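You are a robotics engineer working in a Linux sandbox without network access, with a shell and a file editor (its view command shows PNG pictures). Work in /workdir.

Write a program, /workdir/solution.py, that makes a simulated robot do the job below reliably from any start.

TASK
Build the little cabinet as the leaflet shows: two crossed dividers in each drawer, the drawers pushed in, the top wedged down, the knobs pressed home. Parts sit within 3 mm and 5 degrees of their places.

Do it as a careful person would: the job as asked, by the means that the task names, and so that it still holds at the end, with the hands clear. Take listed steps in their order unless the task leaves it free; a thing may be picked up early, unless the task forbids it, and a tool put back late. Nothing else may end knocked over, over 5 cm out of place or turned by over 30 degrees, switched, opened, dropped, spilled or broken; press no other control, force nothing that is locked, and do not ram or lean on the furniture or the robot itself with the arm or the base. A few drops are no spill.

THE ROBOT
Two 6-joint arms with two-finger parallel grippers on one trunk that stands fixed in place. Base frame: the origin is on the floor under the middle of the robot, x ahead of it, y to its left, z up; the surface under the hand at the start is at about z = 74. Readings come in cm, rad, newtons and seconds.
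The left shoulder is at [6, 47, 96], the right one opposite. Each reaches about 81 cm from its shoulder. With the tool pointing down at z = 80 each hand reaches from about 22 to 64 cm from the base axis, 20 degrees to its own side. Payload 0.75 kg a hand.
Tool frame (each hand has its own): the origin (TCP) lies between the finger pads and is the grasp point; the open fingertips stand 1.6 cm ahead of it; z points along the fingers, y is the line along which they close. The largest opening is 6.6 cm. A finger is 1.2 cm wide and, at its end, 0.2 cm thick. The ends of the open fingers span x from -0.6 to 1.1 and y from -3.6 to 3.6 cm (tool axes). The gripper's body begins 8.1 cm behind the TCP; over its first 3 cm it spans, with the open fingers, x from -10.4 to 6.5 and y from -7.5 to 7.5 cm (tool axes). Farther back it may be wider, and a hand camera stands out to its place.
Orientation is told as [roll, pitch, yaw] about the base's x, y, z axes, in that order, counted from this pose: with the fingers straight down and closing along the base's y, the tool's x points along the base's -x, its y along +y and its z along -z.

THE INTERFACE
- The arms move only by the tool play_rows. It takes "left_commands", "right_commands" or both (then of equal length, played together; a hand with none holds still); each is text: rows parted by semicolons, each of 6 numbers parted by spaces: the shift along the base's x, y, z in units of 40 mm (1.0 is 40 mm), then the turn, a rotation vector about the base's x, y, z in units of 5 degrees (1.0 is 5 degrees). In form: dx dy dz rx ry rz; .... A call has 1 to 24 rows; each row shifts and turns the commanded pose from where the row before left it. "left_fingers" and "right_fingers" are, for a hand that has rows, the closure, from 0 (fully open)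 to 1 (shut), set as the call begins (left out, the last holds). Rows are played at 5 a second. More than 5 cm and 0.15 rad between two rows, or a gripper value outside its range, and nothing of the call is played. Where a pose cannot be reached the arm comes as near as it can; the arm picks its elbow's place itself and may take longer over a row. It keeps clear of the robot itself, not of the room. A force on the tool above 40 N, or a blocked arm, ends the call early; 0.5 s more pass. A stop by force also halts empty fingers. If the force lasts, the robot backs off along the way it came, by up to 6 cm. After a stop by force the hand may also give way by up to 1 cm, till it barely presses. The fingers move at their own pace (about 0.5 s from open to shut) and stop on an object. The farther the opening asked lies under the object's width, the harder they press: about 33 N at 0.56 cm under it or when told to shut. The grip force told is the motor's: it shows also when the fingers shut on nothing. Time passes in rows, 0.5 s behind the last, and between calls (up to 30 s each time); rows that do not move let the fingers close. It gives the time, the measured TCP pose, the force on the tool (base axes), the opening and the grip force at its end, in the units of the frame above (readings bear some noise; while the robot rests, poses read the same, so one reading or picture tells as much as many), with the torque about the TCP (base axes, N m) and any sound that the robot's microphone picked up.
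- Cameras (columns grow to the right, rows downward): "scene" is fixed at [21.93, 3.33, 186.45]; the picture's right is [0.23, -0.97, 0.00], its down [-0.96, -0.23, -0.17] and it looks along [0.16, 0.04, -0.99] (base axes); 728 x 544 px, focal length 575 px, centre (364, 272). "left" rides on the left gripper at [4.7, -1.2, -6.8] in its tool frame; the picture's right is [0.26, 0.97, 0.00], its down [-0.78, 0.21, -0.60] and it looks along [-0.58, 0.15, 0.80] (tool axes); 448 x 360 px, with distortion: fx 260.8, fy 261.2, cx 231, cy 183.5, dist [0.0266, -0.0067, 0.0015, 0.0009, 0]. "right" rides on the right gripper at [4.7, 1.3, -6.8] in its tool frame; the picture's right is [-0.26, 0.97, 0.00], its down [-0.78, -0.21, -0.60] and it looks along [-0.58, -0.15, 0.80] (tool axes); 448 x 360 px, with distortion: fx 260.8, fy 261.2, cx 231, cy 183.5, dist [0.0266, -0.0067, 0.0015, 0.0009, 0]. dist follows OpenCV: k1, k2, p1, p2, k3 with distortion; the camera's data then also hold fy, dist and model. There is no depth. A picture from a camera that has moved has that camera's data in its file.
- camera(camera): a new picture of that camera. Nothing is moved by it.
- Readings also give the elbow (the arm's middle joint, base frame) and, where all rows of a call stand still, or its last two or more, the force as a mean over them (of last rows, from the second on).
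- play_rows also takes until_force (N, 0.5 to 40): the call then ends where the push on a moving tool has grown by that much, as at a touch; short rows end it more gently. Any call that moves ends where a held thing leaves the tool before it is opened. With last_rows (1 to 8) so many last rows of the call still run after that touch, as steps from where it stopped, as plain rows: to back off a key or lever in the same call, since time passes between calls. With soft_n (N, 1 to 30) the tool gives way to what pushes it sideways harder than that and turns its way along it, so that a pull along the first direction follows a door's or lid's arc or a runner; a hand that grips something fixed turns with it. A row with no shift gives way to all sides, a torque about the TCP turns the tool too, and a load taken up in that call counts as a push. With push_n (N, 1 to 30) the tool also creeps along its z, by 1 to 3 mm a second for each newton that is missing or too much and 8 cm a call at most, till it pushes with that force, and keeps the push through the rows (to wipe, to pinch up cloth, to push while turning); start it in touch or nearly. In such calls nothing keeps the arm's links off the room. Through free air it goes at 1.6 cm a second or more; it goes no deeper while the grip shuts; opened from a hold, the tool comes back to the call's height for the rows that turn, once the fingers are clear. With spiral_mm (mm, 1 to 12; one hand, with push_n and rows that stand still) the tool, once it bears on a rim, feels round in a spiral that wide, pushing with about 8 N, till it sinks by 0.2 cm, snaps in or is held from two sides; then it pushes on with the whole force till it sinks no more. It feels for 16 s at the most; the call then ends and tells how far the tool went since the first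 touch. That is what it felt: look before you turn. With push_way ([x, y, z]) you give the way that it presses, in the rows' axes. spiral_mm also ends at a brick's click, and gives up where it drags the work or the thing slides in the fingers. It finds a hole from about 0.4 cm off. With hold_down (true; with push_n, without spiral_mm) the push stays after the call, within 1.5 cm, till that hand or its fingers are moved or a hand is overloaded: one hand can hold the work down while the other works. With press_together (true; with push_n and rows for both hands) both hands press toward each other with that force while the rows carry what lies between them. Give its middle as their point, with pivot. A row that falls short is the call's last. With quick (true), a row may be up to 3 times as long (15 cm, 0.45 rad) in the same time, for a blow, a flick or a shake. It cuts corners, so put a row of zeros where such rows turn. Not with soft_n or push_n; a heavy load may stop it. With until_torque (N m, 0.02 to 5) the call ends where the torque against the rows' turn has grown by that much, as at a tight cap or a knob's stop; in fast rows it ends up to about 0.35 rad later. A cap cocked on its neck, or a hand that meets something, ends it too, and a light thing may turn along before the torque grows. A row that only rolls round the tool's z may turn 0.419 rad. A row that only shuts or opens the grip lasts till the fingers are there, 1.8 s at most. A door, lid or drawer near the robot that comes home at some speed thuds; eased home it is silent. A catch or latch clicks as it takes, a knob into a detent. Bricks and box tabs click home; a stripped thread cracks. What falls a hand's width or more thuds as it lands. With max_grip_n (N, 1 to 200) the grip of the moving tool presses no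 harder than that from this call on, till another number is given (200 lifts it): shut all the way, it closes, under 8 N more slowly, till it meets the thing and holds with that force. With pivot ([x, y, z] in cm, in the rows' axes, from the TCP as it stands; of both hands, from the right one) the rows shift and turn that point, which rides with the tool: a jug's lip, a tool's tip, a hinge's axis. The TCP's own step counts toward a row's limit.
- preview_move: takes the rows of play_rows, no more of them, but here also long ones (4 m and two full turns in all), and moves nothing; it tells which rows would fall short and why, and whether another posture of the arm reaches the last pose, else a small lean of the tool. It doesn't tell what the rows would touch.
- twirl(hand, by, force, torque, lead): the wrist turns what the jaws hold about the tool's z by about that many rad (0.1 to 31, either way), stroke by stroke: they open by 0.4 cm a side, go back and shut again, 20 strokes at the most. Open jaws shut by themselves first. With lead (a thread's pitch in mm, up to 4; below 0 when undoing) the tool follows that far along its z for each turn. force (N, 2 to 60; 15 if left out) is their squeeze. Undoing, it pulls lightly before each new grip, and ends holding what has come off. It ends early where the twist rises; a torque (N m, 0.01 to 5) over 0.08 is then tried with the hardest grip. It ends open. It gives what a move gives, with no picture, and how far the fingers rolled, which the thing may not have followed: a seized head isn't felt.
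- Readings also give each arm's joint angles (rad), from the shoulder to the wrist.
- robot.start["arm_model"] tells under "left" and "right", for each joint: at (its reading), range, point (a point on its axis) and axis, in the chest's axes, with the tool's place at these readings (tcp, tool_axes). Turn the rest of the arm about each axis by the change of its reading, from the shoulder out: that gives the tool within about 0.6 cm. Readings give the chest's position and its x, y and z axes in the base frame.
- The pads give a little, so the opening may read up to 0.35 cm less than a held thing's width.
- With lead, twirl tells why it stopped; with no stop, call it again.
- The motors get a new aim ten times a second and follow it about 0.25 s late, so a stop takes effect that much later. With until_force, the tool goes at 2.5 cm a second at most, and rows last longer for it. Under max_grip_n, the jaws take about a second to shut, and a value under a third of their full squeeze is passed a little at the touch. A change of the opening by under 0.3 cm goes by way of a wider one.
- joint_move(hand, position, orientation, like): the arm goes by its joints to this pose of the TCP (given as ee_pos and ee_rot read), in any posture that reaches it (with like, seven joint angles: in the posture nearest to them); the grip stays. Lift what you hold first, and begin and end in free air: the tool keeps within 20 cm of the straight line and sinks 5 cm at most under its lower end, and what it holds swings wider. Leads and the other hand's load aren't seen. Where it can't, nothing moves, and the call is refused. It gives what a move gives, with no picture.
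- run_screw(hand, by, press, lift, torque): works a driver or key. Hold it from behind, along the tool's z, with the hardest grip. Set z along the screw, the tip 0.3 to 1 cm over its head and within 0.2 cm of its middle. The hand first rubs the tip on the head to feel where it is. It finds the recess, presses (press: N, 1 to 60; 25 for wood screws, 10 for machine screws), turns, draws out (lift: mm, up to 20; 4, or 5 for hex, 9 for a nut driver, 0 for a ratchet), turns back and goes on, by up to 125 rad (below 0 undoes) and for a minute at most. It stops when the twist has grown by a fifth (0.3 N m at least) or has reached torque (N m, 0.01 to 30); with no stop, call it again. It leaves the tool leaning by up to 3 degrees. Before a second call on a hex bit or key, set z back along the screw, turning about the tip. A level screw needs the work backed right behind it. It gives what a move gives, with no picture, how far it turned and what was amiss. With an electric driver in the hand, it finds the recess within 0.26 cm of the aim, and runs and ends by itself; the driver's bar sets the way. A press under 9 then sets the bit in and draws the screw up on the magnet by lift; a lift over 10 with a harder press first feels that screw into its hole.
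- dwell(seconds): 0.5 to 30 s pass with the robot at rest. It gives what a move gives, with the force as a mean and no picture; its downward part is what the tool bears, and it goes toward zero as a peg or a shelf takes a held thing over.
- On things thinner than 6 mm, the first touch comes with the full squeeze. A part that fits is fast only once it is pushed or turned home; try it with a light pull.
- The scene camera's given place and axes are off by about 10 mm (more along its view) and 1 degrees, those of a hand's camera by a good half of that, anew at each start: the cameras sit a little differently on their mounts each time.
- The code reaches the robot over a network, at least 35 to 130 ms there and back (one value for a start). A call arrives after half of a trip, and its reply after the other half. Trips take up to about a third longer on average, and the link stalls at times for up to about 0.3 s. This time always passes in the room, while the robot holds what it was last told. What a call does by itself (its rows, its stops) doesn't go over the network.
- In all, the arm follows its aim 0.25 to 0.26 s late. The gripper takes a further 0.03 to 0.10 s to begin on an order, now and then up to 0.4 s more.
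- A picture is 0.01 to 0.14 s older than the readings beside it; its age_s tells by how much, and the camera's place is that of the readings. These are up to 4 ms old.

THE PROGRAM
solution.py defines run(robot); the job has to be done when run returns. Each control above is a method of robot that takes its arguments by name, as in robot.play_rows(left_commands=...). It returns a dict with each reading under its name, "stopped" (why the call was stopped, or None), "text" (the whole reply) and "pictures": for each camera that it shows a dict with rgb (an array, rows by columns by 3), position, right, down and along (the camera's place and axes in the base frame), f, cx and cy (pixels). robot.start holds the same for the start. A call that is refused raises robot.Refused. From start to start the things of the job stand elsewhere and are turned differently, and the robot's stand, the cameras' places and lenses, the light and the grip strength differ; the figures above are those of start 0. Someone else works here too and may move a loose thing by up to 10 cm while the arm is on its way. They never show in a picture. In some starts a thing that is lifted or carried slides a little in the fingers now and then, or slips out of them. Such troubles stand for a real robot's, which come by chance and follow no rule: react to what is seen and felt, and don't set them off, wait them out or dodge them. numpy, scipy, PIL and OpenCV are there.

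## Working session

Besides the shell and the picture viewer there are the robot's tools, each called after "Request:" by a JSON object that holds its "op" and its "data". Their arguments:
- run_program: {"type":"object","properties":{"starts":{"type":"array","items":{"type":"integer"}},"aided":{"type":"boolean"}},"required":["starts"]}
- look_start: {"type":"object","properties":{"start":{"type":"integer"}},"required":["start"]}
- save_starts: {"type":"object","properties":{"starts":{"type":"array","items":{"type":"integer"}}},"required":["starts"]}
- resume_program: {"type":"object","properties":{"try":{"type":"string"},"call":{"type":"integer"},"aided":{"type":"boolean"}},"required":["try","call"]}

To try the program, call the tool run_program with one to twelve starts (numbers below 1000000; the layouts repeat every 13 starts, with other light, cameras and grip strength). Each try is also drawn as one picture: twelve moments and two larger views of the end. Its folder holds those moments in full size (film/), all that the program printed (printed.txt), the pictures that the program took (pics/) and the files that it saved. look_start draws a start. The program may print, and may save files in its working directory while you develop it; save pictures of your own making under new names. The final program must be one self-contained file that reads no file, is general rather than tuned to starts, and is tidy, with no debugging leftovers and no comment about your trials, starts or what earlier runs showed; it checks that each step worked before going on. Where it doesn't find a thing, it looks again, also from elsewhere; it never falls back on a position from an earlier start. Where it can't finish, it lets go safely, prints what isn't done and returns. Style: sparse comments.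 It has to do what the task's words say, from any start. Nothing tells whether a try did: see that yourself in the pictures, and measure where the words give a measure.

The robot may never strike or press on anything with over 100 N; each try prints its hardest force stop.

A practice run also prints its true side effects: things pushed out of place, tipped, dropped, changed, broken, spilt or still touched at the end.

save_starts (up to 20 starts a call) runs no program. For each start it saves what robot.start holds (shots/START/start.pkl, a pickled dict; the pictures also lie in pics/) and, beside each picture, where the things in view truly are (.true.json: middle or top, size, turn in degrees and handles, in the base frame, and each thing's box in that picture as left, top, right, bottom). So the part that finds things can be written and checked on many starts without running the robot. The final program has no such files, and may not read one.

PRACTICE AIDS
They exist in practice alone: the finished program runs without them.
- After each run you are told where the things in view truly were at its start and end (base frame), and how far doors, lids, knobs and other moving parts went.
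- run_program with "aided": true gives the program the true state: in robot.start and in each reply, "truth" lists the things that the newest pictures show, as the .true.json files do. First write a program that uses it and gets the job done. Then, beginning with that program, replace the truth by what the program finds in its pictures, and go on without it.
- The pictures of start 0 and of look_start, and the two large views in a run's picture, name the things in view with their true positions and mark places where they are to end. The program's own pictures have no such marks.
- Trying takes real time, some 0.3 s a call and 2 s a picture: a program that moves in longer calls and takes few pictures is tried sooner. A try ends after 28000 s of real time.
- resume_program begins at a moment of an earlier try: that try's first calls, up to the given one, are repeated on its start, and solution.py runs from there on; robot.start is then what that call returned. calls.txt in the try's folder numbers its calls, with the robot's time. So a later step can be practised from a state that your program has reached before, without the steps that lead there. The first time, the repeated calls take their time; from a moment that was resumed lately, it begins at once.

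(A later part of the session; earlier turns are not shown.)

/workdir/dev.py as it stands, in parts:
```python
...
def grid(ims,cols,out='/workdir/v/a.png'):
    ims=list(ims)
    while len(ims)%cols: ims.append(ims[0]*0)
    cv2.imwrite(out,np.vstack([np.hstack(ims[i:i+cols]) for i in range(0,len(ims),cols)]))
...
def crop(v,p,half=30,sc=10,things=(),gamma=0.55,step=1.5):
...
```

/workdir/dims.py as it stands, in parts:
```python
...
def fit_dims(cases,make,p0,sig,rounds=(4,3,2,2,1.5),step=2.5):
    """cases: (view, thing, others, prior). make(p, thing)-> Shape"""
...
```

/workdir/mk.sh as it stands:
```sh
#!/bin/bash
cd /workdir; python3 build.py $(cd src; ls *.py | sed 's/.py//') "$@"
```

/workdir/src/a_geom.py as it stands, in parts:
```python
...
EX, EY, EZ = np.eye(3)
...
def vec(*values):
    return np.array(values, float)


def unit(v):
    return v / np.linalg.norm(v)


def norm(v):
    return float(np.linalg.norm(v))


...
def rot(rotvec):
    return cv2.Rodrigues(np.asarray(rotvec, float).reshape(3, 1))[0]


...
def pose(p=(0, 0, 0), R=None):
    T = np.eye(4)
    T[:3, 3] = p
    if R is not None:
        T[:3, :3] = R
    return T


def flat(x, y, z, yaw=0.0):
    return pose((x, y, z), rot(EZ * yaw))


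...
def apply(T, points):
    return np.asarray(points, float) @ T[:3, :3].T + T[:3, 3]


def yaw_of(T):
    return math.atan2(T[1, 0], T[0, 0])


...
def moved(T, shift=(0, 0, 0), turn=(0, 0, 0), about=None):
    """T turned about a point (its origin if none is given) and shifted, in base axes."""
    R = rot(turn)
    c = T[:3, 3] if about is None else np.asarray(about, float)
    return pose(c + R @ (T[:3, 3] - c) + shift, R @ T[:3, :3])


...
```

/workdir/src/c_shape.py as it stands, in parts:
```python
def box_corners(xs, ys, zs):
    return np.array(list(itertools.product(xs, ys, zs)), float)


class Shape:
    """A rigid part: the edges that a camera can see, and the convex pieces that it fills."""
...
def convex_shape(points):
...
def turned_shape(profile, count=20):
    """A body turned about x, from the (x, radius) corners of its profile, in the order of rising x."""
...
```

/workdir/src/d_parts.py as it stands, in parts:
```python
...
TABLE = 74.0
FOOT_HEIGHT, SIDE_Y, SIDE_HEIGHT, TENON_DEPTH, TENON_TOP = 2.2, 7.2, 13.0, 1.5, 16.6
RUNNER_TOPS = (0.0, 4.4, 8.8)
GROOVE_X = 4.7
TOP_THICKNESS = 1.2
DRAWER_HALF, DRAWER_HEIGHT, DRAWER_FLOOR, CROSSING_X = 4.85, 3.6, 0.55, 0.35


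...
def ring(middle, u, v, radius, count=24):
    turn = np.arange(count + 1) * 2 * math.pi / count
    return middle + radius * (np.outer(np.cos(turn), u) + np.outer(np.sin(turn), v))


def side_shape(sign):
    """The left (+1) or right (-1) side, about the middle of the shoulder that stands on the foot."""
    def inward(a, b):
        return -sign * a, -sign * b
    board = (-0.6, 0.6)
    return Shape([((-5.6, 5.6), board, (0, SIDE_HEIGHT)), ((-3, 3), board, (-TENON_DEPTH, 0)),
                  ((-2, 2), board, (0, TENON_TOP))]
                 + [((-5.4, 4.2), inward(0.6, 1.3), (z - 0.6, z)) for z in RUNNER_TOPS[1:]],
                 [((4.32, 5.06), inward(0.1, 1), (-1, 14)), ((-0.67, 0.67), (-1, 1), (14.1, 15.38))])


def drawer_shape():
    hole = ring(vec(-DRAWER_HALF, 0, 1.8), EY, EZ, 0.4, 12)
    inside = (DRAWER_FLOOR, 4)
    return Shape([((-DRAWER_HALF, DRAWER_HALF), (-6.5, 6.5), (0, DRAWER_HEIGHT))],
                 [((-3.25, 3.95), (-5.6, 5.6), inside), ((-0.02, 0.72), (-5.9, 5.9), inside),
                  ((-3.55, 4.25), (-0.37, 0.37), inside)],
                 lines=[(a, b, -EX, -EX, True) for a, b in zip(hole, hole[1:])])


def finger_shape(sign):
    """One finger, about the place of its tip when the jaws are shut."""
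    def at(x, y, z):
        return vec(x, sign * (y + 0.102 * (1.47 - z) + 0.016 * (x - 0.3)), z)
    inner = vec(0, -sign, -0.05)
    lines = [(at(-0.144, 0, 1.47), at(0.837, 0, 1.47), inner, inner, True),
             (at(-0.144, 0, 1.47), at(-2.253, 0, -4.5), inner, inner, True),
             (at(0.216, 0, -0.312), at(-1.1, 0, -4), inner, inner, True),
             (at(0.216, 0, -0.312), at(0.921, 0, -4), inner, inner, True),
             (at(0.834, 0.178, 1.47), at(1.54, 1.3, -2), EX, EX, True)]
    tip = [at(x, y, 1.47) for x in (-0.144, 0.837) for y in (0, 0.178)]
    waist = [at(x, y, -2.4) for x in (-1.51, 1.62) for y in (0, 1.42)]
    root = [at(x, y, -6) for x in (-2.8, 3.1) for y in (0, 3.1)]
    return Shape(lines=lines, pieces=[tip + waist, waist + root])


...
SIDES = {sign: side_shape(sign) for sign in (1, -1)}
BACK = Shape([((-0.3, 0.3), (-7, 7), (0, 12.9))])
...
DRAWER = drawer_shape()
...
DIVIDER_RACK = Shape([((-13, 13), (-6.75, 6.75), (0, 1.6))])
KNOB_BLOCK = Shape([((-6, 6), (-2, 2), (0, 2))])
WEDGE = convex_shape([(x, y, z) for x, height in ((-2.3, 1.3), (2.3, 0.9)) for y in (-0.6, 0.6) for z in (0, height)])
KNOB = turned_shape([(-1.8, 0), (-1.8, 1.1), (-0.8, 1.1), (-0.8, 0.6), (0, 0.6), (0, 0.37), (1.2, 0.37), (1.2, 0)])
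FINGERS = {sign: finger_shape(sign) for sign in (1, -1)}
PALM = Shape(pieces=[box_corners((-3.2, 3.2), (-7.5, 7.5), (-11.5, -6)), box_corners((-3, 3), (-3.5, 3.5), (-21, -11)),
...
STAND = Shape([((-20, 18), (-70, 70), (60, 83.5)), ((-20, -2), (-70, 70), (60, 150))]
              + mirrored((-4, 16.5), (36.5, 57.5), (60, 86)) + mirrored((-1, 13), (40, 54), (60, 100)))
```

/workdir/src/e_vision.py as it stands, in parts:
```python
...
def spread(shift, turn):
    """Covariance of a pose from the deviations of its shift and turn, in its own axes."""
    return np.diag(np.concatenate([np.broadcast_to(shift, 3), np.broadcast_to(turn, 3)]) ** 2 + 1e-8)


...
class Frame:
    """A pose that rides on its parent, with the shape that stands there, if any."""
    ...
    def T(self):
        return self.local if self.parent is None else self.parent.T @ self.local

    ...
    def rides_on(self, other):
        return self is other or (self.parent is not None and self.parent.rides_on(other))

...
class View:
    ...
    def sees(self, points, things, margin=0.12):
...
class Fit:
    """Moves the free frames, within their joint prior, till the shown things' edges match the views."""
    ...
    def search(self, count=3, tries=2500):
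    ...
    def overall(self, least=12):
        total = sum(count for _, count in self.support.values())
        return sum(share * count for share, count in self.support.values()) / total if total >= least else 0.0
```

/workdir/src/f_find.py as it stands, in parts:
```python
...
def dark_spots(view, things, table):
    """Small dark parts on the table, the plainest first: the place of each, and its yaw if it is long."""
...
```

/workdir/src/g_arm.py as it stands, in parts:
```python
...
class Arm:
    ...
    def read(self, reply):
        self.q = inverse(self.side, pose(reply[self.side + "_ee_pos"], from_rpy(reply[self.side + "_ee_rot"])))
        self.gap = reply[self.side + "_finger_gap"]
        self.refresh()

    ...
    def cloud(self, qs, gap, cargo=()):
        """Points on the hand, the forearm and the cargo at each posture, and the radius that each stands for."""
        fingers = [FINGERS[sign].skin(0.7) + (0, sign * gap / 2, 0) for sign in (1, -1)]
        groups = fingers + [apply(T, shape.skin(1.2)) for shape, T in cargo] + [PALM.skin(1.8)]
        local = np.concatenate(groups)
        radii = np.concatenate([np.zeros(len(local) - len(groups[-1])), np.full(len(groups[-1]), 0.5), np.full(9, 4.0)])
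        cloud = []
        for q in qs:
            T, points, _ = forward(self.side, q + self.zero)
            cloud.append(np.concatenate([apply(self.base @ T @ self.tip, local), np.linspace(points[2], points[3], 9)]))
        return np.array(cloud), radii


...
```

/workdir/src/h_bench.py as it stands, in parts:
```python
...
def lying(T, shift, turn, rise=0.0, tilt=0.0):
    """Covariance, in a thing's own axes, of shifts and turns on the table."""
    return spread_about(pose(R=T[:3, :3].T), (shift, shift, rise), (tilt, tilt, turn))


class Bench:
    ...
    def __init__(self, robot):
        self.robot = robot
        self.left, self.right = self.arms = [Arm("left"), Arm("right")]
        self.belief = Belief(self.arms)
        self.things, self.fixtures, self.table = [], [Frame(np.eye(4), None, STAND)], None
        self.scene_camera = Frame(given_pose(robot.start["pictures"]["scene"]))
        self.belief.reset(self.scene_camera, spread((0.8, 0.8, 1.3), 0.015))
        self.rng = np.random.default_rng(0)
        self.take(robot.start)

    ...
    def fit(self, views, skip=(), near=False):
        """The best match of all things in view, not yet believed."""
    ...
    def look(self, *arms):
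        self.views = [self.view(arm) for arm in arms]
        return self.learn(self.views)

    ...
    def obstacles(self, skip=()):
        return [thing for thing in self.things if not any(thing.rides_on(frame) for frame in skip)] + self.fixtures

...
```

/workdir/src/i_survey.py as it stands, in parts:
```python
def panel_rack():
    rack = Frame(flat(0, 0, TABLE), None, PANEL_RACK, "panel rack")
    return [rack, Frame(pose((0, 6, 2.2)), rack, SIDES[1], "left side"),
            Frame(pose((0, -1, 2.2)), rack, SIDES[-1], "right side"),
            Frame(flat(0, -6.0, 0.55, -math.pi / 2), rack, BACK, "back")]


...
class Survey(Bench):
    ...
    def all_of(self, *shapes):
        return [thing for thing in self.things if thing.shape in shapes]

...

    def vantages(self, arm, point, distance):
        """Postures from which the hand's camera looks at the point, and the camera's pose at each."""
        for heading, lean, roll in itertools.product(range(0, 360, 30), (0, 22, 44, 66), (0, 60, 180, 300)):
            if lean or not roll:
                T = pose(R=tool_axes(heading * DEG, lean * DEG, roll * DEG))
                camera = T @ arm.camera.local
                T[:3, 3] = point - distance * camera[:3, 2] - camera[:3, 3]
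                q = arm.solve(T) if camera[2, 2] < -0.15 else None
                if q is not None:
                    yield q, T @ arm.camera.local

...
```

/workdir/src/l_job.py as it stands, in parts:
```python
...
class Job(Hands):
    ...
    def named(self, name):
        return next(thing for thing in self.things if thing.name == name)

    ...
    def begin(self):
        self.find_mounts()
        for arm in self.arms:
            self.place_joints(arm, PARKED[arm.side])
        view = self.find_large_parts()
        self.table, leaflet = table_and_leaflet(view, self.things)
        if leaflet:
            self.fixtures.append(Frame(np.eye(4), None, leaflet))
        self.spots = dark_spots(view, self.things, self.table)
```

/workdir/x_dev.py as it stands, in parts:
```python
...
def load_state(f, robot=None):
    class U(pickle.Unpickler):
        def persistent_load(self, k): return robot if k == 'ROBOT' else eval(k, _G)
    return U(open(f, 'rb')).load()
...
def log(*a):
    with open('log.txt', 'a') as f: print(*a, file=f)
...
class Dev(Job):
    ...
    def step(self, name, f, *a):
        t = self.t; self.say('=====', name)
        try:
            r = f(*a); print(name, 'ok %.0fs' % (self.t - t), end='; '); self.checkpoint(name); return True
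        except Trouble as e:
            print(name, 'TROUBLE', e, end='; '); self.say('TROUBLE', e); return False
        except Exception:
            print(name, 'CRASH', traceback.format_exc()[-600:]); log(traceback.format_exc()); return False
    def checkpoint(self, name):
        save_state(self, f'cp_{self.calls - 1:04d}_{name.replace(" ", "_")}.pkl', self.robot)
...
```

View /workdir/v/a.png

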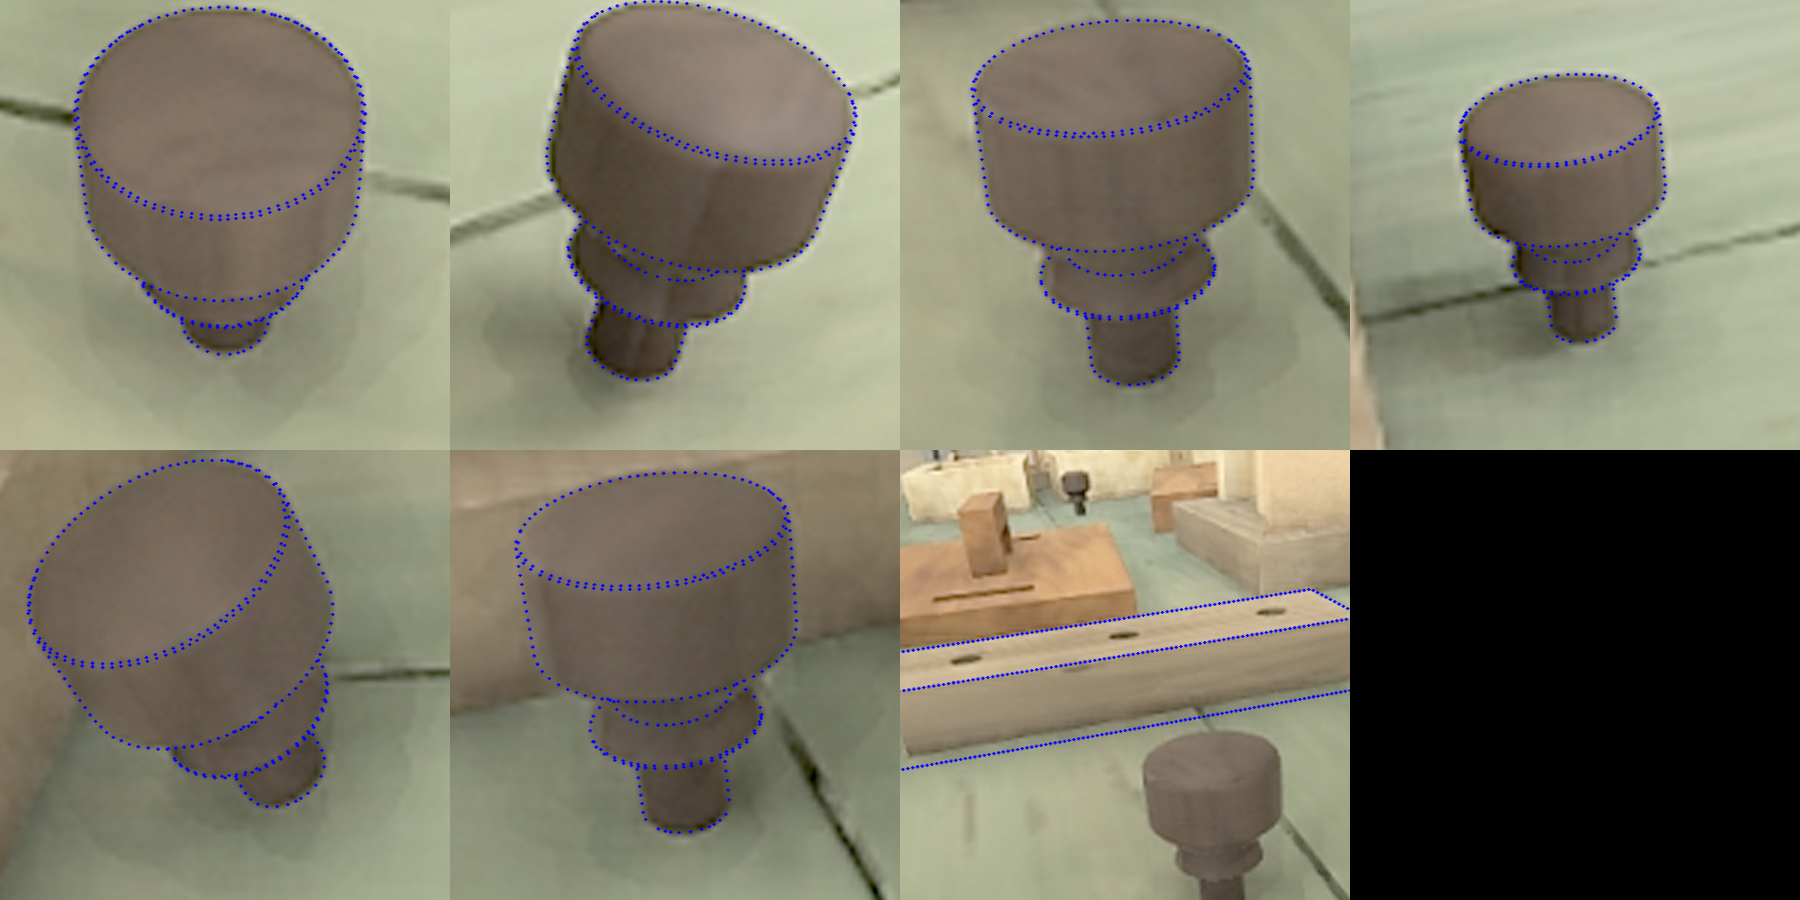

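```bash
cd /workdir && python3 - <<'E'
import re
f='src/d_parts.py';s=open(f).read()
s=s.replace("RUNNER_TOPS = (0.0, 4.4, 8.8)","RUNNER_TOPS = (0.0, 4.6, 9.2)")
s=s.replace("[((-5.4, 4.2), inward(0.6, 1.3), (z - 0.6, z)) for z in RUNNER_TOPS[1:]]","[((-5.4, 4.3), inward(0.6, 1.3), (z - 0.8, z)) for z in RUNNER_TOPS[1:]]")
s=s.replace("root = [at(x, y, -6) for x in (-2.8, 3.1) for y in (0, 3.1)]","root = [at(x, y, -7.6) for x in (-3.3, 2.3) for y in (0, 2.3)]")
s=s.replace("KNOB_BLOCK = Shape([((-6, 6), (-2, 2), (0, 2))])","KNOB_BLOCK = Shape([((-6.5, 6.5), (-1.8, 1.8), (0, 1.6))])")
a=s.index("WEDGE = ");b=s.index("FINGERS = ");c=s.index("PALM = ");d=s.index("LIMB = ")
s=s[:a]+'''WEDGE = convex_shape([(x, y, z) for x, z in ((-2.3, 0), (-2.3, 1.29), (2.17, 0.85), (2.3, 0.72), (2.3, 0))
                      for y in (-0.6, 0.6)])
KNOB = turned_shape([(-1.85, 0), (-1.85, 1.1), (-0.85, 1.1), (-0.85, 0.45), (-0.42, 0.45), (-0.15, 0.74), (0, 0.74),
                     (0, 0.385), (PEG_LENGTH, 0.385), (PEG_LENGTH, 0)])
'''+s[b:c]+'''PALM = Shape(pieces=[box_corners((-3.3, 1.9), (-7.5, 7.5), (-10.5, -7.6)), box_corners((-3.6, 1.6), (-3, 3), (-22, -10)),
                     box_corners((-10.4, -3), (-2.4, 2.4), (-15.5, -8.1)), box_corners((1.9, 6.5), (-2.6, 2.6), (-10, -6.4))])
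'''+s[d:]
s=s.replace("TOP_THICKNESS = 1.2\n","TOP_THICKNESS = 1.2\nPEG_LENGTH = 0.92\n")
open(f,'w').write(s)
f='src/g_arm.py';s=open(f).read()
s=s.replace("np.full(len(groups[-1]), 0.5)","np.full(len(groups[-1]), 0.4)")
open(f,'w').write(s)
f='src/i_survey.py';s=open(f).read()
s=s.replace("""Frame(pose((0, -1, 2.2)), rack, SIDES[-1], "right side"),
            Frame(flat(0, -6.0, 0.55, -math.pi / 2), rack, BACK, "back")]""","""Frame(pose((0, -1.02, 2.2)), rack, SIDES[-1], "right side"),
            Frame(moved(flat(0, -6.02, 0.55, -math.pi / 2), turn=0.037 * EX), rack, BACK, "back")]""")
open(f,'w').write(s)
E
cat > t12.py <<'E'
exec(open('dims.py').read())
def block(p,name=None):
    return Shape([((-p[0],p[0]),(-p[1],p[1]),(0,p[2]))])
cases=[]
for tag in ('3_0','3_2','1_1'):
    j=load_state(f'runs/009_start0/s_small{tag}.pkl');v=j.views[0];t=j.named('block')
    f=Fit([v],[t],[t],[t],lying(t.T,0.5,0.02,0.02,0.002),2).search(3,2000);print(f.overall(),t.place,yaw_of(t.T))
    cases.append((v,t,[],lying(t.T,0.3,0.02,0.02,0.002)))
fit_dims(cases,block,[6.5,1.8,1.6],0.3)
best=[]
for f in sorted(glob.glob('runs/009_start*/k0*.pkl')):
    j=load_state(f)
    for v in j.views:
      for i,d in enumerate(j.all_of(DRAWER)):
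        p=apply(d.T,(-4.87,0,1.8));e=v.frame.place-p;c=-unit(e)@d.T[:3,0]
        if c>0.3 and v.sees(p[None],j.things)[0]: best.append((norm(e)/c**0.5,f,i))
best.sort();ims=[]
def drawer(p,name=None):
    hole = ring(vec(-DRAWER_HALF, 0, p[0]), EY, EZ, p[1], 20);inside = (DRAWER_FLOOR, 4)
    return Shape([((-DRAWER_HALF, DRAWER_HALF), (-6.5, 6.5), (0, DRAWER_HEIGHT))],
                 [((-3.25, 3.95), (-5.6, 5.6), inside), ((-0.02, 0.72), (-5.9, 5.9), inside),((-3.55, 4.25), (-0.37, 0.37), inside)],
                 lines=[(a, b, -EX, -EX, True) for a, b in zip(hole, hole[1:])])
cases=[]
for r,f,i in best[:6]:
    j=load_state(f);v=j.views[0];j.fit([v]);d=j.all_of(DRAWER)[i];print(round(r,1),f)
    cases.append((v,d,[t for t in j.things if t is not d],spread(0.05,0.003)))
fit_dims(cases,drawer,[1.8,0.45],0.2,step=1.5)
grid([crop(v,apply(d.T,(-4.87,0,1.8)),30,5,[d]) for v,d,*_ in cases],6)
E
python3 t12.py
```

```text
0.7404378252040644 [ 36.71 -29.89  74.01] 0.015161453484051157
0.5899747562712881 [ 36.18 -29.33  74.  ] 0.01428533322037091
0.6275247475446146 [ 36.54 -30.    73.99] 0.008656528701956271
[6.52 1.78 1.58] +- [0.08 0.02 0.02]
20.8 runs/009_start4/k023.pkl
21.3 runs/009_start4/k014.pkl
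21.6 runs/009_start4/k013.pkl
22.1 runs/009_start4/k020.pkl
22.5 runs/009_start4/k019.pkl
28.5 runs/009_start4/k017.pkl
[1.81 0.51] +- [0.02 0.01]
```

View /workdir/v/a.png

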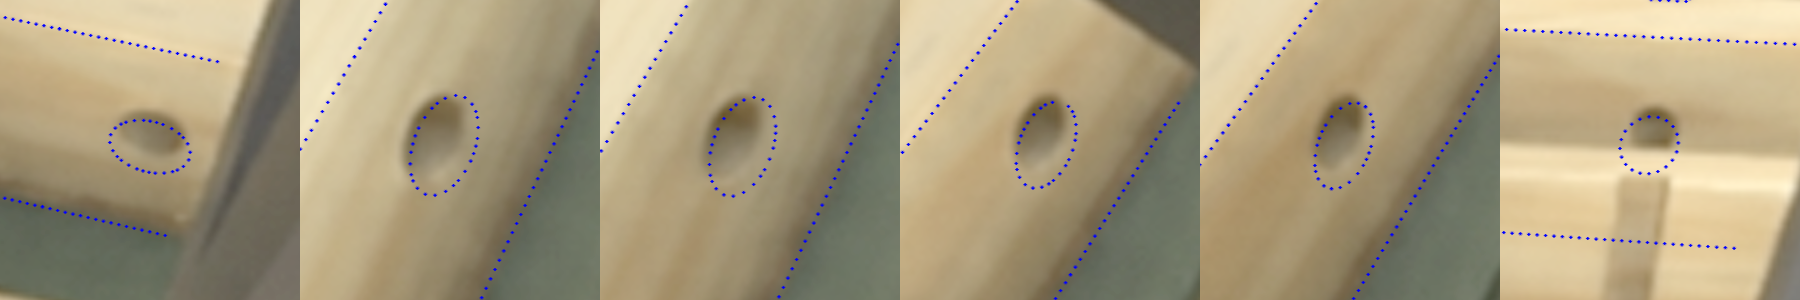

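```bash
cd /workdir && python3 - <<'E'
f='src/d_parts.py';s=open(f).read()
s=s.replace("ring(vec(-DRAWER_HALF, 0, 1.8), EY, EZ, 0.4, 12)","ring(vec(-DRAWER_HALF, 0, HOLE_HEIGHT), EY, EZ, 0.47, 16)")
s=s.replace("PEG_LENGTH = 0.92\n","PEG_LENGTH, HOLE_HEIGHT = 0.92, 1.9\n")
open(f,'w').write(s)
f='src/h_bench.py';s=open(f).read()
s=s.replace("self.things, self.fixtures, self.table = [], [Frame(np.eye(4), None, STAND)], None","self.things, self.spots, self.fixtures, self.table = [], [], [Frame(np.eye(4), None, STAND)], None")
s=s.replace("""        return [thing for thing in self.things if not any(thing.rides_on(frame) for frame in skip)] + self.fixtures""","""        return [thing for thing in self.things + self.spots + self.fixtures
                if not any(thing.rides_on(frame) for frame in skip)]""")
open(f,'w').write(s)
f='src/i_survey.py';s=open(f).read()
s=s.replace('''    def vantages(self''','''    def candidates(self, view):
        """What may be a wedge or a knob in the view, the plainest first."""
        return [Frame(pose((*place, TABLE + PEG_LENGTH), rot(EY * math.pi / 2)), None, KNOB, "spot") if yaw is None
                else Frame(flat(*place, TABLE, yaw), None, WEDGE, "spot")
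                for place, yaw in dark_spots(view, self.things, self.table)]

    def note_small_parts(self, view):
        self.spots = self.candidates(view)[:5 - len(self.all_of(WEDGE, KNOB))]

    def vantages(self''')
open(f,'w').write(s)
f='src/l_job.py';s=open(f).read()
s=s.replace("        self.spots = dark_spots(view, self.things, self.table)\n","        self.note_small_parts(view)\n").replace("        self.spots = dark_spots(view, self.things, self.table)","        self.note_small_parts(view)\n")
open(f,'w').write(s)
E
cat > x2.py <<'E'
def run(robot):
    j = Dev(robot)
    if not j.step('begin', j.begin): return
    if not j.step('survey', j.find_arm_errors): return
    j.look(None); j.note_small_parts(j.views[0]); j.checkpoint('ready')
    log([(s.shape is KNOB, s.place) for s in j.candidates(j.views[0])])
E
./mk.sh x_dev.py x2.py
```

```text
1793 lines
```

Request:
{"op": "run_program", "data": {"starts": [0,1,2,3,4,5,6]}}

```text
start 0: the program ran to its end; ended at 71 s after 28 calls; force stops 0; side effects: none; picture: runs/010_start0/film.png
truly, at the start (base frame, cm): cabinet foot middle [51.0, 7.7, 75.1], turned 78.0 degrees; cabinet side middle [51.3, -7.9, 83.7], turned -90.0 degrees; cabinet side middle [51.3, -14.1, 83.7], turned -90.0 degrees; cabinet back middle [51.3, -19.7, 81.0], turned 0.0 degrees; cabinet top middle [33.0, -11.1, 76.0], turned -95.0 degrees; tusk wedge middle [54.0, -30.4, 74.6], turned -61.0 degrees; tusk wedge middle [47.3, -37.9, 74.6], turned -6.0 degrees; drawer box middle [32.4, 26.7, 75.8], turned -96.0 degrees; long divider middle [30.6, 44.0, 76.1], turned -90.0 degrees; short divider middle [35.0, 44.0, 76.1], turned -90.0 degrees; drawer box middle [44.5, 28.1, 75.8], turned -91.0 degrees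; long divider middle [39.6, 44.0, 76.1], turned -90.0 degrees; short divider middle [44.0, 44.0, 76.1], turned -90.0 degrees; drawer box middle [56.5, 28.2, 75.8], turned -92.0 degrees; long divider middle [48.6, 44.0, 76.1], turned -90.0 degrees; short divider middle [53.0, 44.0, 76.1], turned -90.0 degrees
truly, at the end (base frame, cm): cabinet foot middle [51.0, 7.7, 75.1], turned 78.0 degrees; cabinet side middle [51.3, -7.9, 83.7], turned -90.0 degrees; cabinet side middle [51.3, -14.1, 83.7], turned -90.0 degrees; cabinet back middle [51.3, -19.7, 81.0], turned 0.0 degrees; cabinet top middle [33.0, -11.1, 76.0], turned -95.0 degrees; tusk wedge middle [54.0, -30.4, 74.6], turned -61.0 degrees; drawer box middle [32.4, 26.7, 75.8], turned -96.0 degrees; long divider middle [30.6, 44.0, 76.1], turned -90.0 degrees; short divider middle [35.0, 44.0, 76.1], turned -90.0 degrees; drawer box middle [44.5, 28.1, 75.8], turned -91.0 degrees; long divider middle [39.6, 44.0, 76.1], turned -90.0 degrees; drawer box middle [56.5, 28.2, 75.8], turned -92.0 degrees; long divider middle [48.6, 44.0, 76.1], turned -90.0 degrees; short divider middle [53.0, 44.0, 76.1], turned -90.0 degrees; drawer knob middle [50.6, -24.0, 75.5], turned 23.0 degrees; drawer knob middle [40.0, 13.2, 75.5], turned -17.0 degrees
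begin ok 4s; survey ok 67s;

start 1: the program ran to its end; ended at 58 s after 26 calls; force stops 0; side effects: none; picture: runs/010_start1/film.png
truly, at the start (base frame, cm): cabinet foot middle [41.8, 2.0, 75.1], turned -177.0 degrees; cabinet side middle [56.3, -12.9, 83.7], turned -90.0 degrees; cabinet side middle [56.3, -19.1, 83.7], turned -90.0 degrees; cabinet back middle [56.3, -24.7, 81.0], turned 0.0 degrees; cabinet top middle [38.8, -18.2, 76.0], turned -98.0 degrees; tusk wedge middle [31.4, -32.4, 74.6], turned 164.0 degrees; tusk wedge middle [51.1, -43.8, 74.6], turned 157.0 degrees; drawer box middle [38.2, 20.7, 75.8], turned -93.0 degrees; long divider middle [35.6, 39.0, 76.1], turned -90.0 degrees; short divider middle [40.0, 39.0, 76.1], turned -90.0 degrees; drawer box middle [50.8, 20.2, 75.8], turned -83.0 degrees; long divider middle [44.6, 39.0, 76.1], turned -90.0 degrees; short divider middle [49.0, 39.0, 76.1], turned -90.0 degrees; drawer box middle [63.2, 22.5, 75.8], turned -90.0 degrees; long divider middle [53.6, 39.0, 76.1], turned -90.0 degrees; short divider middle [58.0, 39.0, 76.1], turned -90.0 degrees
truly, at the end (base frame, cm): cabinet foot middle [41.8, 2.0, 75.1], turned -177.0 degrees; cabinet side middle [56.3, -12.9, 83.7], turned -90.0 degrees; cabinet side middle [56.3, -19.1, 83.7], turned -90.0 degrees; cabinet back middle [56.3, -24.7, 81.0], turned 0.0 degrees; cabinet top middle [38.8, -18.2, 76.0], turned -98.0 degrees; tusk wedge middle [31.4, -32.4, 74.6], turned 164.0 degrees; tusk wedge middle [51.1, -43.8, 74.6], turned 157.0 degrees; drawer box middle [38.2, 20.7, 75.8], turned -93.0 degrees; long divider middle [35.6, 39.0, 76.1], turned -90.0 degrees; short divider middle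 [40.0, 39.0, 76.1], turned -90.0 degrees; drawer box middle [50.8, 20.2, 75.8], turned -83.0 degrees; long divider middle [44.6, 39.0, 76.1], turned -90.0 degrees; short divider middle [49.0, 39.0, 76.1], turned -90.0 degrees; drawer box middle [63.2, 22.5, 75.8], turned -90.0 degrees; short divider middle [58.0, 39.0, 76.1], turned -90.0 degrees; drawer knob middle [72.3, -22.4, 75.5], turned -77.0 degrees
begin ok 4s; survey ok 53s;

start 2: the program ran to its end; ended at 61 s after 26 calls; force stops 0; side effects: none; picture: runs/010_start2/film.png
truly, at the start (base frame, cm): cabinet foot middle [45.1, 6.9, 75.1], turned -82.0 degrees; cabinet side middle [51.3, -7.9, 83.7], turned -90.0 degrees; cabinet side middle [51.3, -14.1, 83.7], turned -90.0 degrees; cabinet back middle [51.3, -19.7, 81.0], turned 0.0 degrees; cabinet top middle [34.2, -15.9, 76.0], turned -87.0 degrees; tusk wedge middle [62.3, -24.1, 74.6], turned 17.0 degrees; tusk wedge middle [62.6, 10.8, 74.6], turned -61.0 degrees; drawer box middle [31.8, 26.3, 75.8], turned -81.0 degrees; long divider middle [30.6, 44.0, 76.1], turned -90.0 degrees; short divider middle [35.0, 44.0, 76.1], turned -90.0 degrees; drawer box middle [44.8, 25.9, 75.8], turned -86.0 degrees; long divider middle [39.6, 44.0, 76.1], turned -90.0 degrees; short divider middle [44.0, 44.0, 76.1], turned -90.0 degrees; drawer box middle [60.5, 27.6, 75.8], turned -91.0 degrees; long divider middle [48.6, 44.0, 76.1], turned -90.0 degrees; drawer knob middle [51.2, -41.8, 75.5], turned -105.0 degrees
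truly, at the end (base frame, cm): cabinet foot middle [45.1, 6.9, 75.1], turned -82.0 degrees; cabinet side middle [51.3, -7.9, 83.7], turned -90.0 degrees; cabinet side middle [51.3, -14.1, 83.7], turned -90.0 degrees; cabinet back middle [51.3, -19.7, 81.0], turned 0.0 degrees; cabinet top middle [34.2, -15.9, 76.0], turned -87.0 degrees; tusk wedge middle [62.3, -24.1, 74.6], turned 17.0 degrees; tusk wedge middle [62.6, 10.8, 74.6], turned -61.0 degrees; drawer box middle [31.8, 26.3, 75.8], turned -81.0 degrees; long divider middle [30.6, 44.0, 76.1], turned -90.0 degrees; short divider middle [35.0, 44.0, 76.1], turned -90.0 degrees; drawer box middle [44.8, 25.9, 75.8], turned -86.0 degrees; long divider middle [39.6, 44.0, 76.1], turned -90.0 degrees; short divider middle [44.0, 44.0, 76.1], turned -90.0 degrees; drawer box middle [60.5, 27.6, 75.8], turned -91.0 degrees; long divider middle [48.6, 44.0, 76.1], turned -90.0 degrees; short divider middle [53.0, 44.0, 76.1], turned -90.0 degrees
begin ok 5s; survey ok 55s;

start 3: the program ran to its end; ended at 59 s after 26 calls; force stops 0; side effects: none; picture: runs/010_start3/film.png
truly, at the start (base frame, cm): cabinet foot middle [46.5, 4.1, 75.1], turned -24.0 degrees; cabinet side middle [51.3, -12.9, 83.7], turned -90.0 degrees; cabinet side middle [51.3, -19.1, 83.7], turned -90.0 degrees; cabinet back middle [51.3, -24.7, 81.0], turned 0.0 degrees; cabinet top middle [35.2, -18.8, 76.0], turned -92.0 degrees; tusk wedge middle [30.3, -48.2, 74.6], turned -16.0 degrees; tusk wedge middle [53.9, -38.2, 74.6], turned 92.0 degrees; drawer box middle [30.5, 23.7, 75.8], turned -91.0 degrees; long divider middle [30.6, 39.0, 76.1], turned -90.0 degrees; short divider middle [35.0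, 39.0, 76.1], turned -90.0 degrees; drawer box middle [43.2, 23.4, 75.8], turned -85.0 degrees; long divider middle [39.6, 39.0, 76.1], turned -90.0 degrees; short divider middle [44.0, 39.0, 76.1], turned -90.0 degrees; drawer box middle [60.9, 23.8, 75.8], turned -91.0 degrees; long divider middle [48.6, 39.0, 76.1], turned -90.0 degrees; short divider middle [53.0, 39.0, 76.1], turned -90.0 degrees
truly, at the end (base frame, cm): cabinet foot middle [46.5, 4.1, 75.1], turned -24.0 degrees; cabinet side middle [51.3, -12.9, 83.7], turned -90.0 degrees; cabinet side middle [51.3, -19.1, 83.7], turned -90.0 degrees; cabinet back middle [51.3, -24.7, 81.0], turned 0.0 degrees; cabinet top middle [35.2, -18.8, 76.0], turned -92.0 degrees; tusk wedge middle [30.3, -48.2, 74.6], turned -16.0 degrees; tusk wedge middle [53.9, -38.2, 74.6], turned 92.0 degrees; drawer box middle [30.5, 23.7, 75.8], turned -91.0 degrees; drawer box middle [43.2, 23.4, 75.8], turned -85.0 degrees; long divider middle [39.6, 39.0, 76.1], turned -90.0 degrees; short divider middle [44.0, 39.0, 76.1], turned -90.0 degrees; drawer box middle [60.9, 23.8, 75.8], turned -91.0 degrees; long divider middle [48.6, 39.0, 76.1], turned -90.0 degrees; short divider middle [53.0, 39.0, 76.1], turned -90.0 degrees; drawer knob middle [38.9, -38.7, 75.5], turned -102.0 degrees; drawer knob middle [61.0, -31.8, 75.5], turned -120.0 degrees
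begin ok 5s; survey ok 54s;

start 4: the program ran to its end; ended at 54 s after 25 calls; force stops 0; side effects: none; picture: runs/010_start4/film.png
truly, at the start (base frame, cm): cabinet foot middle [42.3, 7.9, 75.1], turned 63.0 degrees; cabinet side middle [51.3, -7.9, 83.7], turned -90.0 degrees; cabinet side middle [51.3, -14.1, 83.7], turned -90.0 degrees; cabinet back middle [51.3, -19.7, 81.0], turned 0.0 degrees; cabinet top middle [34.1, -15.0, 76.0], turned -90.0 degrees; tusk wedge middle [65.7, -19.2, 74.6], turned -130.0 degrees; tusk wedge middle [56.9, 3.7, 74.6], turned 7.0 degrees; drawer box middle [31.7, 29.1, 75.8], turned -96.0 degrees; long divider middle [30.6, 44.0, 76.1], turned -90.0 degrees; short divider middle [35.0, 44.0, 76.1], turned -90.0 degrees; drawer box middle [45.0, 27.7, 75.8], turned -89.0 degrees; long divider middle [39.6, 44.0, 76.1], turned -90.0 degrees; short divider middle [44.0, 44.0, 76.1], turned -90.0 degrees; drawer box middle [58.2, 27.5, 75.8], turned -90.0 degrees; long divider middle [48.6, 44.0, 76.1], turned -90.0 degrees; short divider middle [53.0, 44.0, 76.1], turned -90.0 degrees
truly, at the end (base frame, cm): cabinet foot middle [42.3, 7.9, 75.1], turned 63.0 degrees; cabinet side middle [51.3, -7.9, 83.7], turned -90.0 degrees; cabinet side middle [51.3, -14.1, 83.7], turned -90.0 degrees; cabinet back middle [51.3, -19.7, 81.0], turned 0.0 degrees; cabinet top middle [34.1, -15.0, 76.0], turned -90.0 degrees; tusk wedge middle [65.7, -19.2, 74.6], turned -130.0 degrees; tusk wedge middle [56.9, 3.7, 74.6], turned 7.0 degrees; drawer box middle [31.7, 29.1, 75.8], turned -96.0 degrees; long divider middle [30.6, 44.0, 76.1], turned -90.0 degrees; short divider middle [35.0, 44.0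, 76.1], turned -90.0 degrees; drawer box middle [45.0, 27.7, 75.8], turned -89.0 degrees; long divider middle [39.6, 44.0, 76.1], turned -90.0 degrees; short divider middle [44.0, 44.0, 76.1], turned -90.0 degrees; drawer box middle [58.2, 27.5, 75.8], turned -90.0 degrees; long divider middle [48.6, 44.0, 76.1], turned -90.0 degrees; short divider middle [53.0, 44.0, 76.1], turned -90.0 degrees
begin ok 4s; survey ok 49s;

start 5: the program ran to its end; ended at 54 s after 25 calls; force stops 0; side effects: none; picture: runs/010_start5/film.png
truly, at the start (base frame, cm): cabinet foot middle [41.0, 9.2, 75.1], turned -153.0 degrees; cabinet side middle [51.3, -7.8, 83.7], turned -90.0 degrees; cabinet side middle [51.3, -14.1, 83.7], turned -90.0 degrees; cabinet back middle [51.3, -19.7, 81.0], turned 0.0 degrees; cabinet top middle [32.7, -14.7, 76.0], turned -91.0 degrees; tusk wedge middle [59.3, 5.8, 74.6], turned 142.0 degrees; tusk wedge middle [63.2, -4.7, 74.6], turned 179.0 degrees; drawer box middle [34.0, 29.0, 75.8], turned -88.0 degrees; long divider middle [30.5, 44.0, 76.1], turned -90.0 degrees; short divider middle [35.0, 44.0, 76.1], turned -90.0 degrees; drawer box middle [45.5, 27.5, 75.8], turned -90.0 degrees; long divider middle [39.5, 44.0, 76.1], turned -90.0 degrees; short divider middle [44.0, 44.0, 76.1], turned -90.0 degrees; drawer box middle [57.4, 28.2, 75.8], turned -92.0 degrees; long divider middle [48.5, 44.0, 76.1], turned -90.0 degrees; short divider middle [53.0, 44.0, 76.1], turned -90.0 degrees
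truly, at the end (base frame, cm): cabinet foot middle [41.0, 9.2, 75.1], turned -153.0 degrees; cabinet side middle [51.3, -7.8, 83.7], turned -90.0 degrees; cabinet side middle [51.3, -14.1, 83.7], turned -90.0 degrees; cabinet back middle [51.3, -19.7, 81.0], turned 0.0 degrees; cabinet top middle [32.7, -14.7, 76.0], turned -91.0 degrees; tusk wedge middle [59.3, 5.8, 74.6], turned 142.0 degrees; tusk wedge middle [63.2, -4.7, 74.6], turned 179.0 degrees; drawer box middle [34.0, 29.0, 75.8], turned -88.0 degrees; long divider middle [30.5, 44.0, 76.1], turned -90.0 degrees; short divider middle [35.0, 44.0, 76.1], turned -90.0 degrees; drawer box middle [45.5, 27.5, 75.8], turned -90.0 degrees; long divider middle [39.5, 44.0, 76.1], turned -90.0 degrees; short divider middle [44.0, 44.0, 76.1], turned -90.0 degrees; drawer box middle [57.4, 28.2, 75.8], turned -92.0 degrees; long divider middle [48.5, 44.0, 76.1], turned -90.0 degrees; short divider middle [53.0, 44.0, 76.1], turned -90.0 degrees
begin ok 3s; survey ok 51s;

start 6: the program ran to its end; ended at 64 s after 27 calls; force stops 0; side effects: none; picture: runs/010_start6/film.png
truly, at the start (base frame, cm): cabinet foot middle [45.5, 1.9, 75.1], turned 1.0 degrees; cabinet side middle [46.3, -12.8, 83.7], turned -90.0 degrees; cabinet side middle [46.3, -19.1, 83.7], turned -90.0 degrees; cabinet back middle [46.3, -24.7, 81.0], turned 0.0 degrees; cabinet top middle [28.9, -20.7, 76.0], turned -96.0 degrees; tusk wedge middle [44.4, -43.7, 74.6], turned 94.0 degrees; tusk wedge middle [25.3, -44.4, 74.6], turned -114.0 degrees; drawer box middle [26.3, 14.5, 75.8], turned -94.0 degrees; long divider middle [25.5, 39.0, 76.1], turned -90.0 degrees; short divider middle [30.0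, 39.0, 76.1], turned -90.0 degrees; drawer box middle [38.3, 22.9, 75.8], turned -86.0 degrees; long divider middle [34.5, 39.0, 76.1], turned -90.0 degrees; short divider middle [39.0, 39.0, 76.1], turned -90.0 degrees; drawer box middle [57.7, 20.0, 75.8], turned -73.0 degrees; long divider middle [43.5, 39.0, 76.1], turned -90.0 degrees; short divider middle [48.0, 39.0, 76.1], turned -90.0 degrees
truly, at the end (base frame, cm): cabinet foot middle [45.5, 1.9, 75.1], turned 1.0 degrees; cabinet side middle [46.3, -12.8, 83.7], turned -90.0 degrees; cabinet side middle [46.3, -19.1, 83.7], turned -90.0 degrees; cabinet back middle [46.3, -24.7, 81.0], turned 0.0 degrees; cabinet top middle [28.9, -20.7, 76.0], turned -96.0 degrees; tusk wedge middle [44.4, -43.7, 74.6], turned 94.0 degrees; tusk wedge middle [25.3, -44.4, 74.6], turned -114.0 degrees; drawer box middle [26.3, 14.5, 75.8], turned -94.0 degrees; long divider middle [25.5, 39.0, 76.1], turned -90.0 degrees; short divider middle [30.0, 39.0, 76.1], turned -90.0 degrees; drawer box middle [38.3, 22.9, 75.8], turned -86.0 degrees; long divider middle [34.5, 39.0, 76.1], turned -90.0 degrees; short divider middle [39.0, 39.0, 76.1], turned -90.0 degrees; drawer box middle [57.7, 20.0, 75.8], turned -73.0 degrees; long divider middle [43.5, 39.0, 76.1], turned -90.0 degrees; short divider middle [48.0, 39.0, 76.1], turned -90.0 degrees
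begin ok 5s; survey ok 59s;
```

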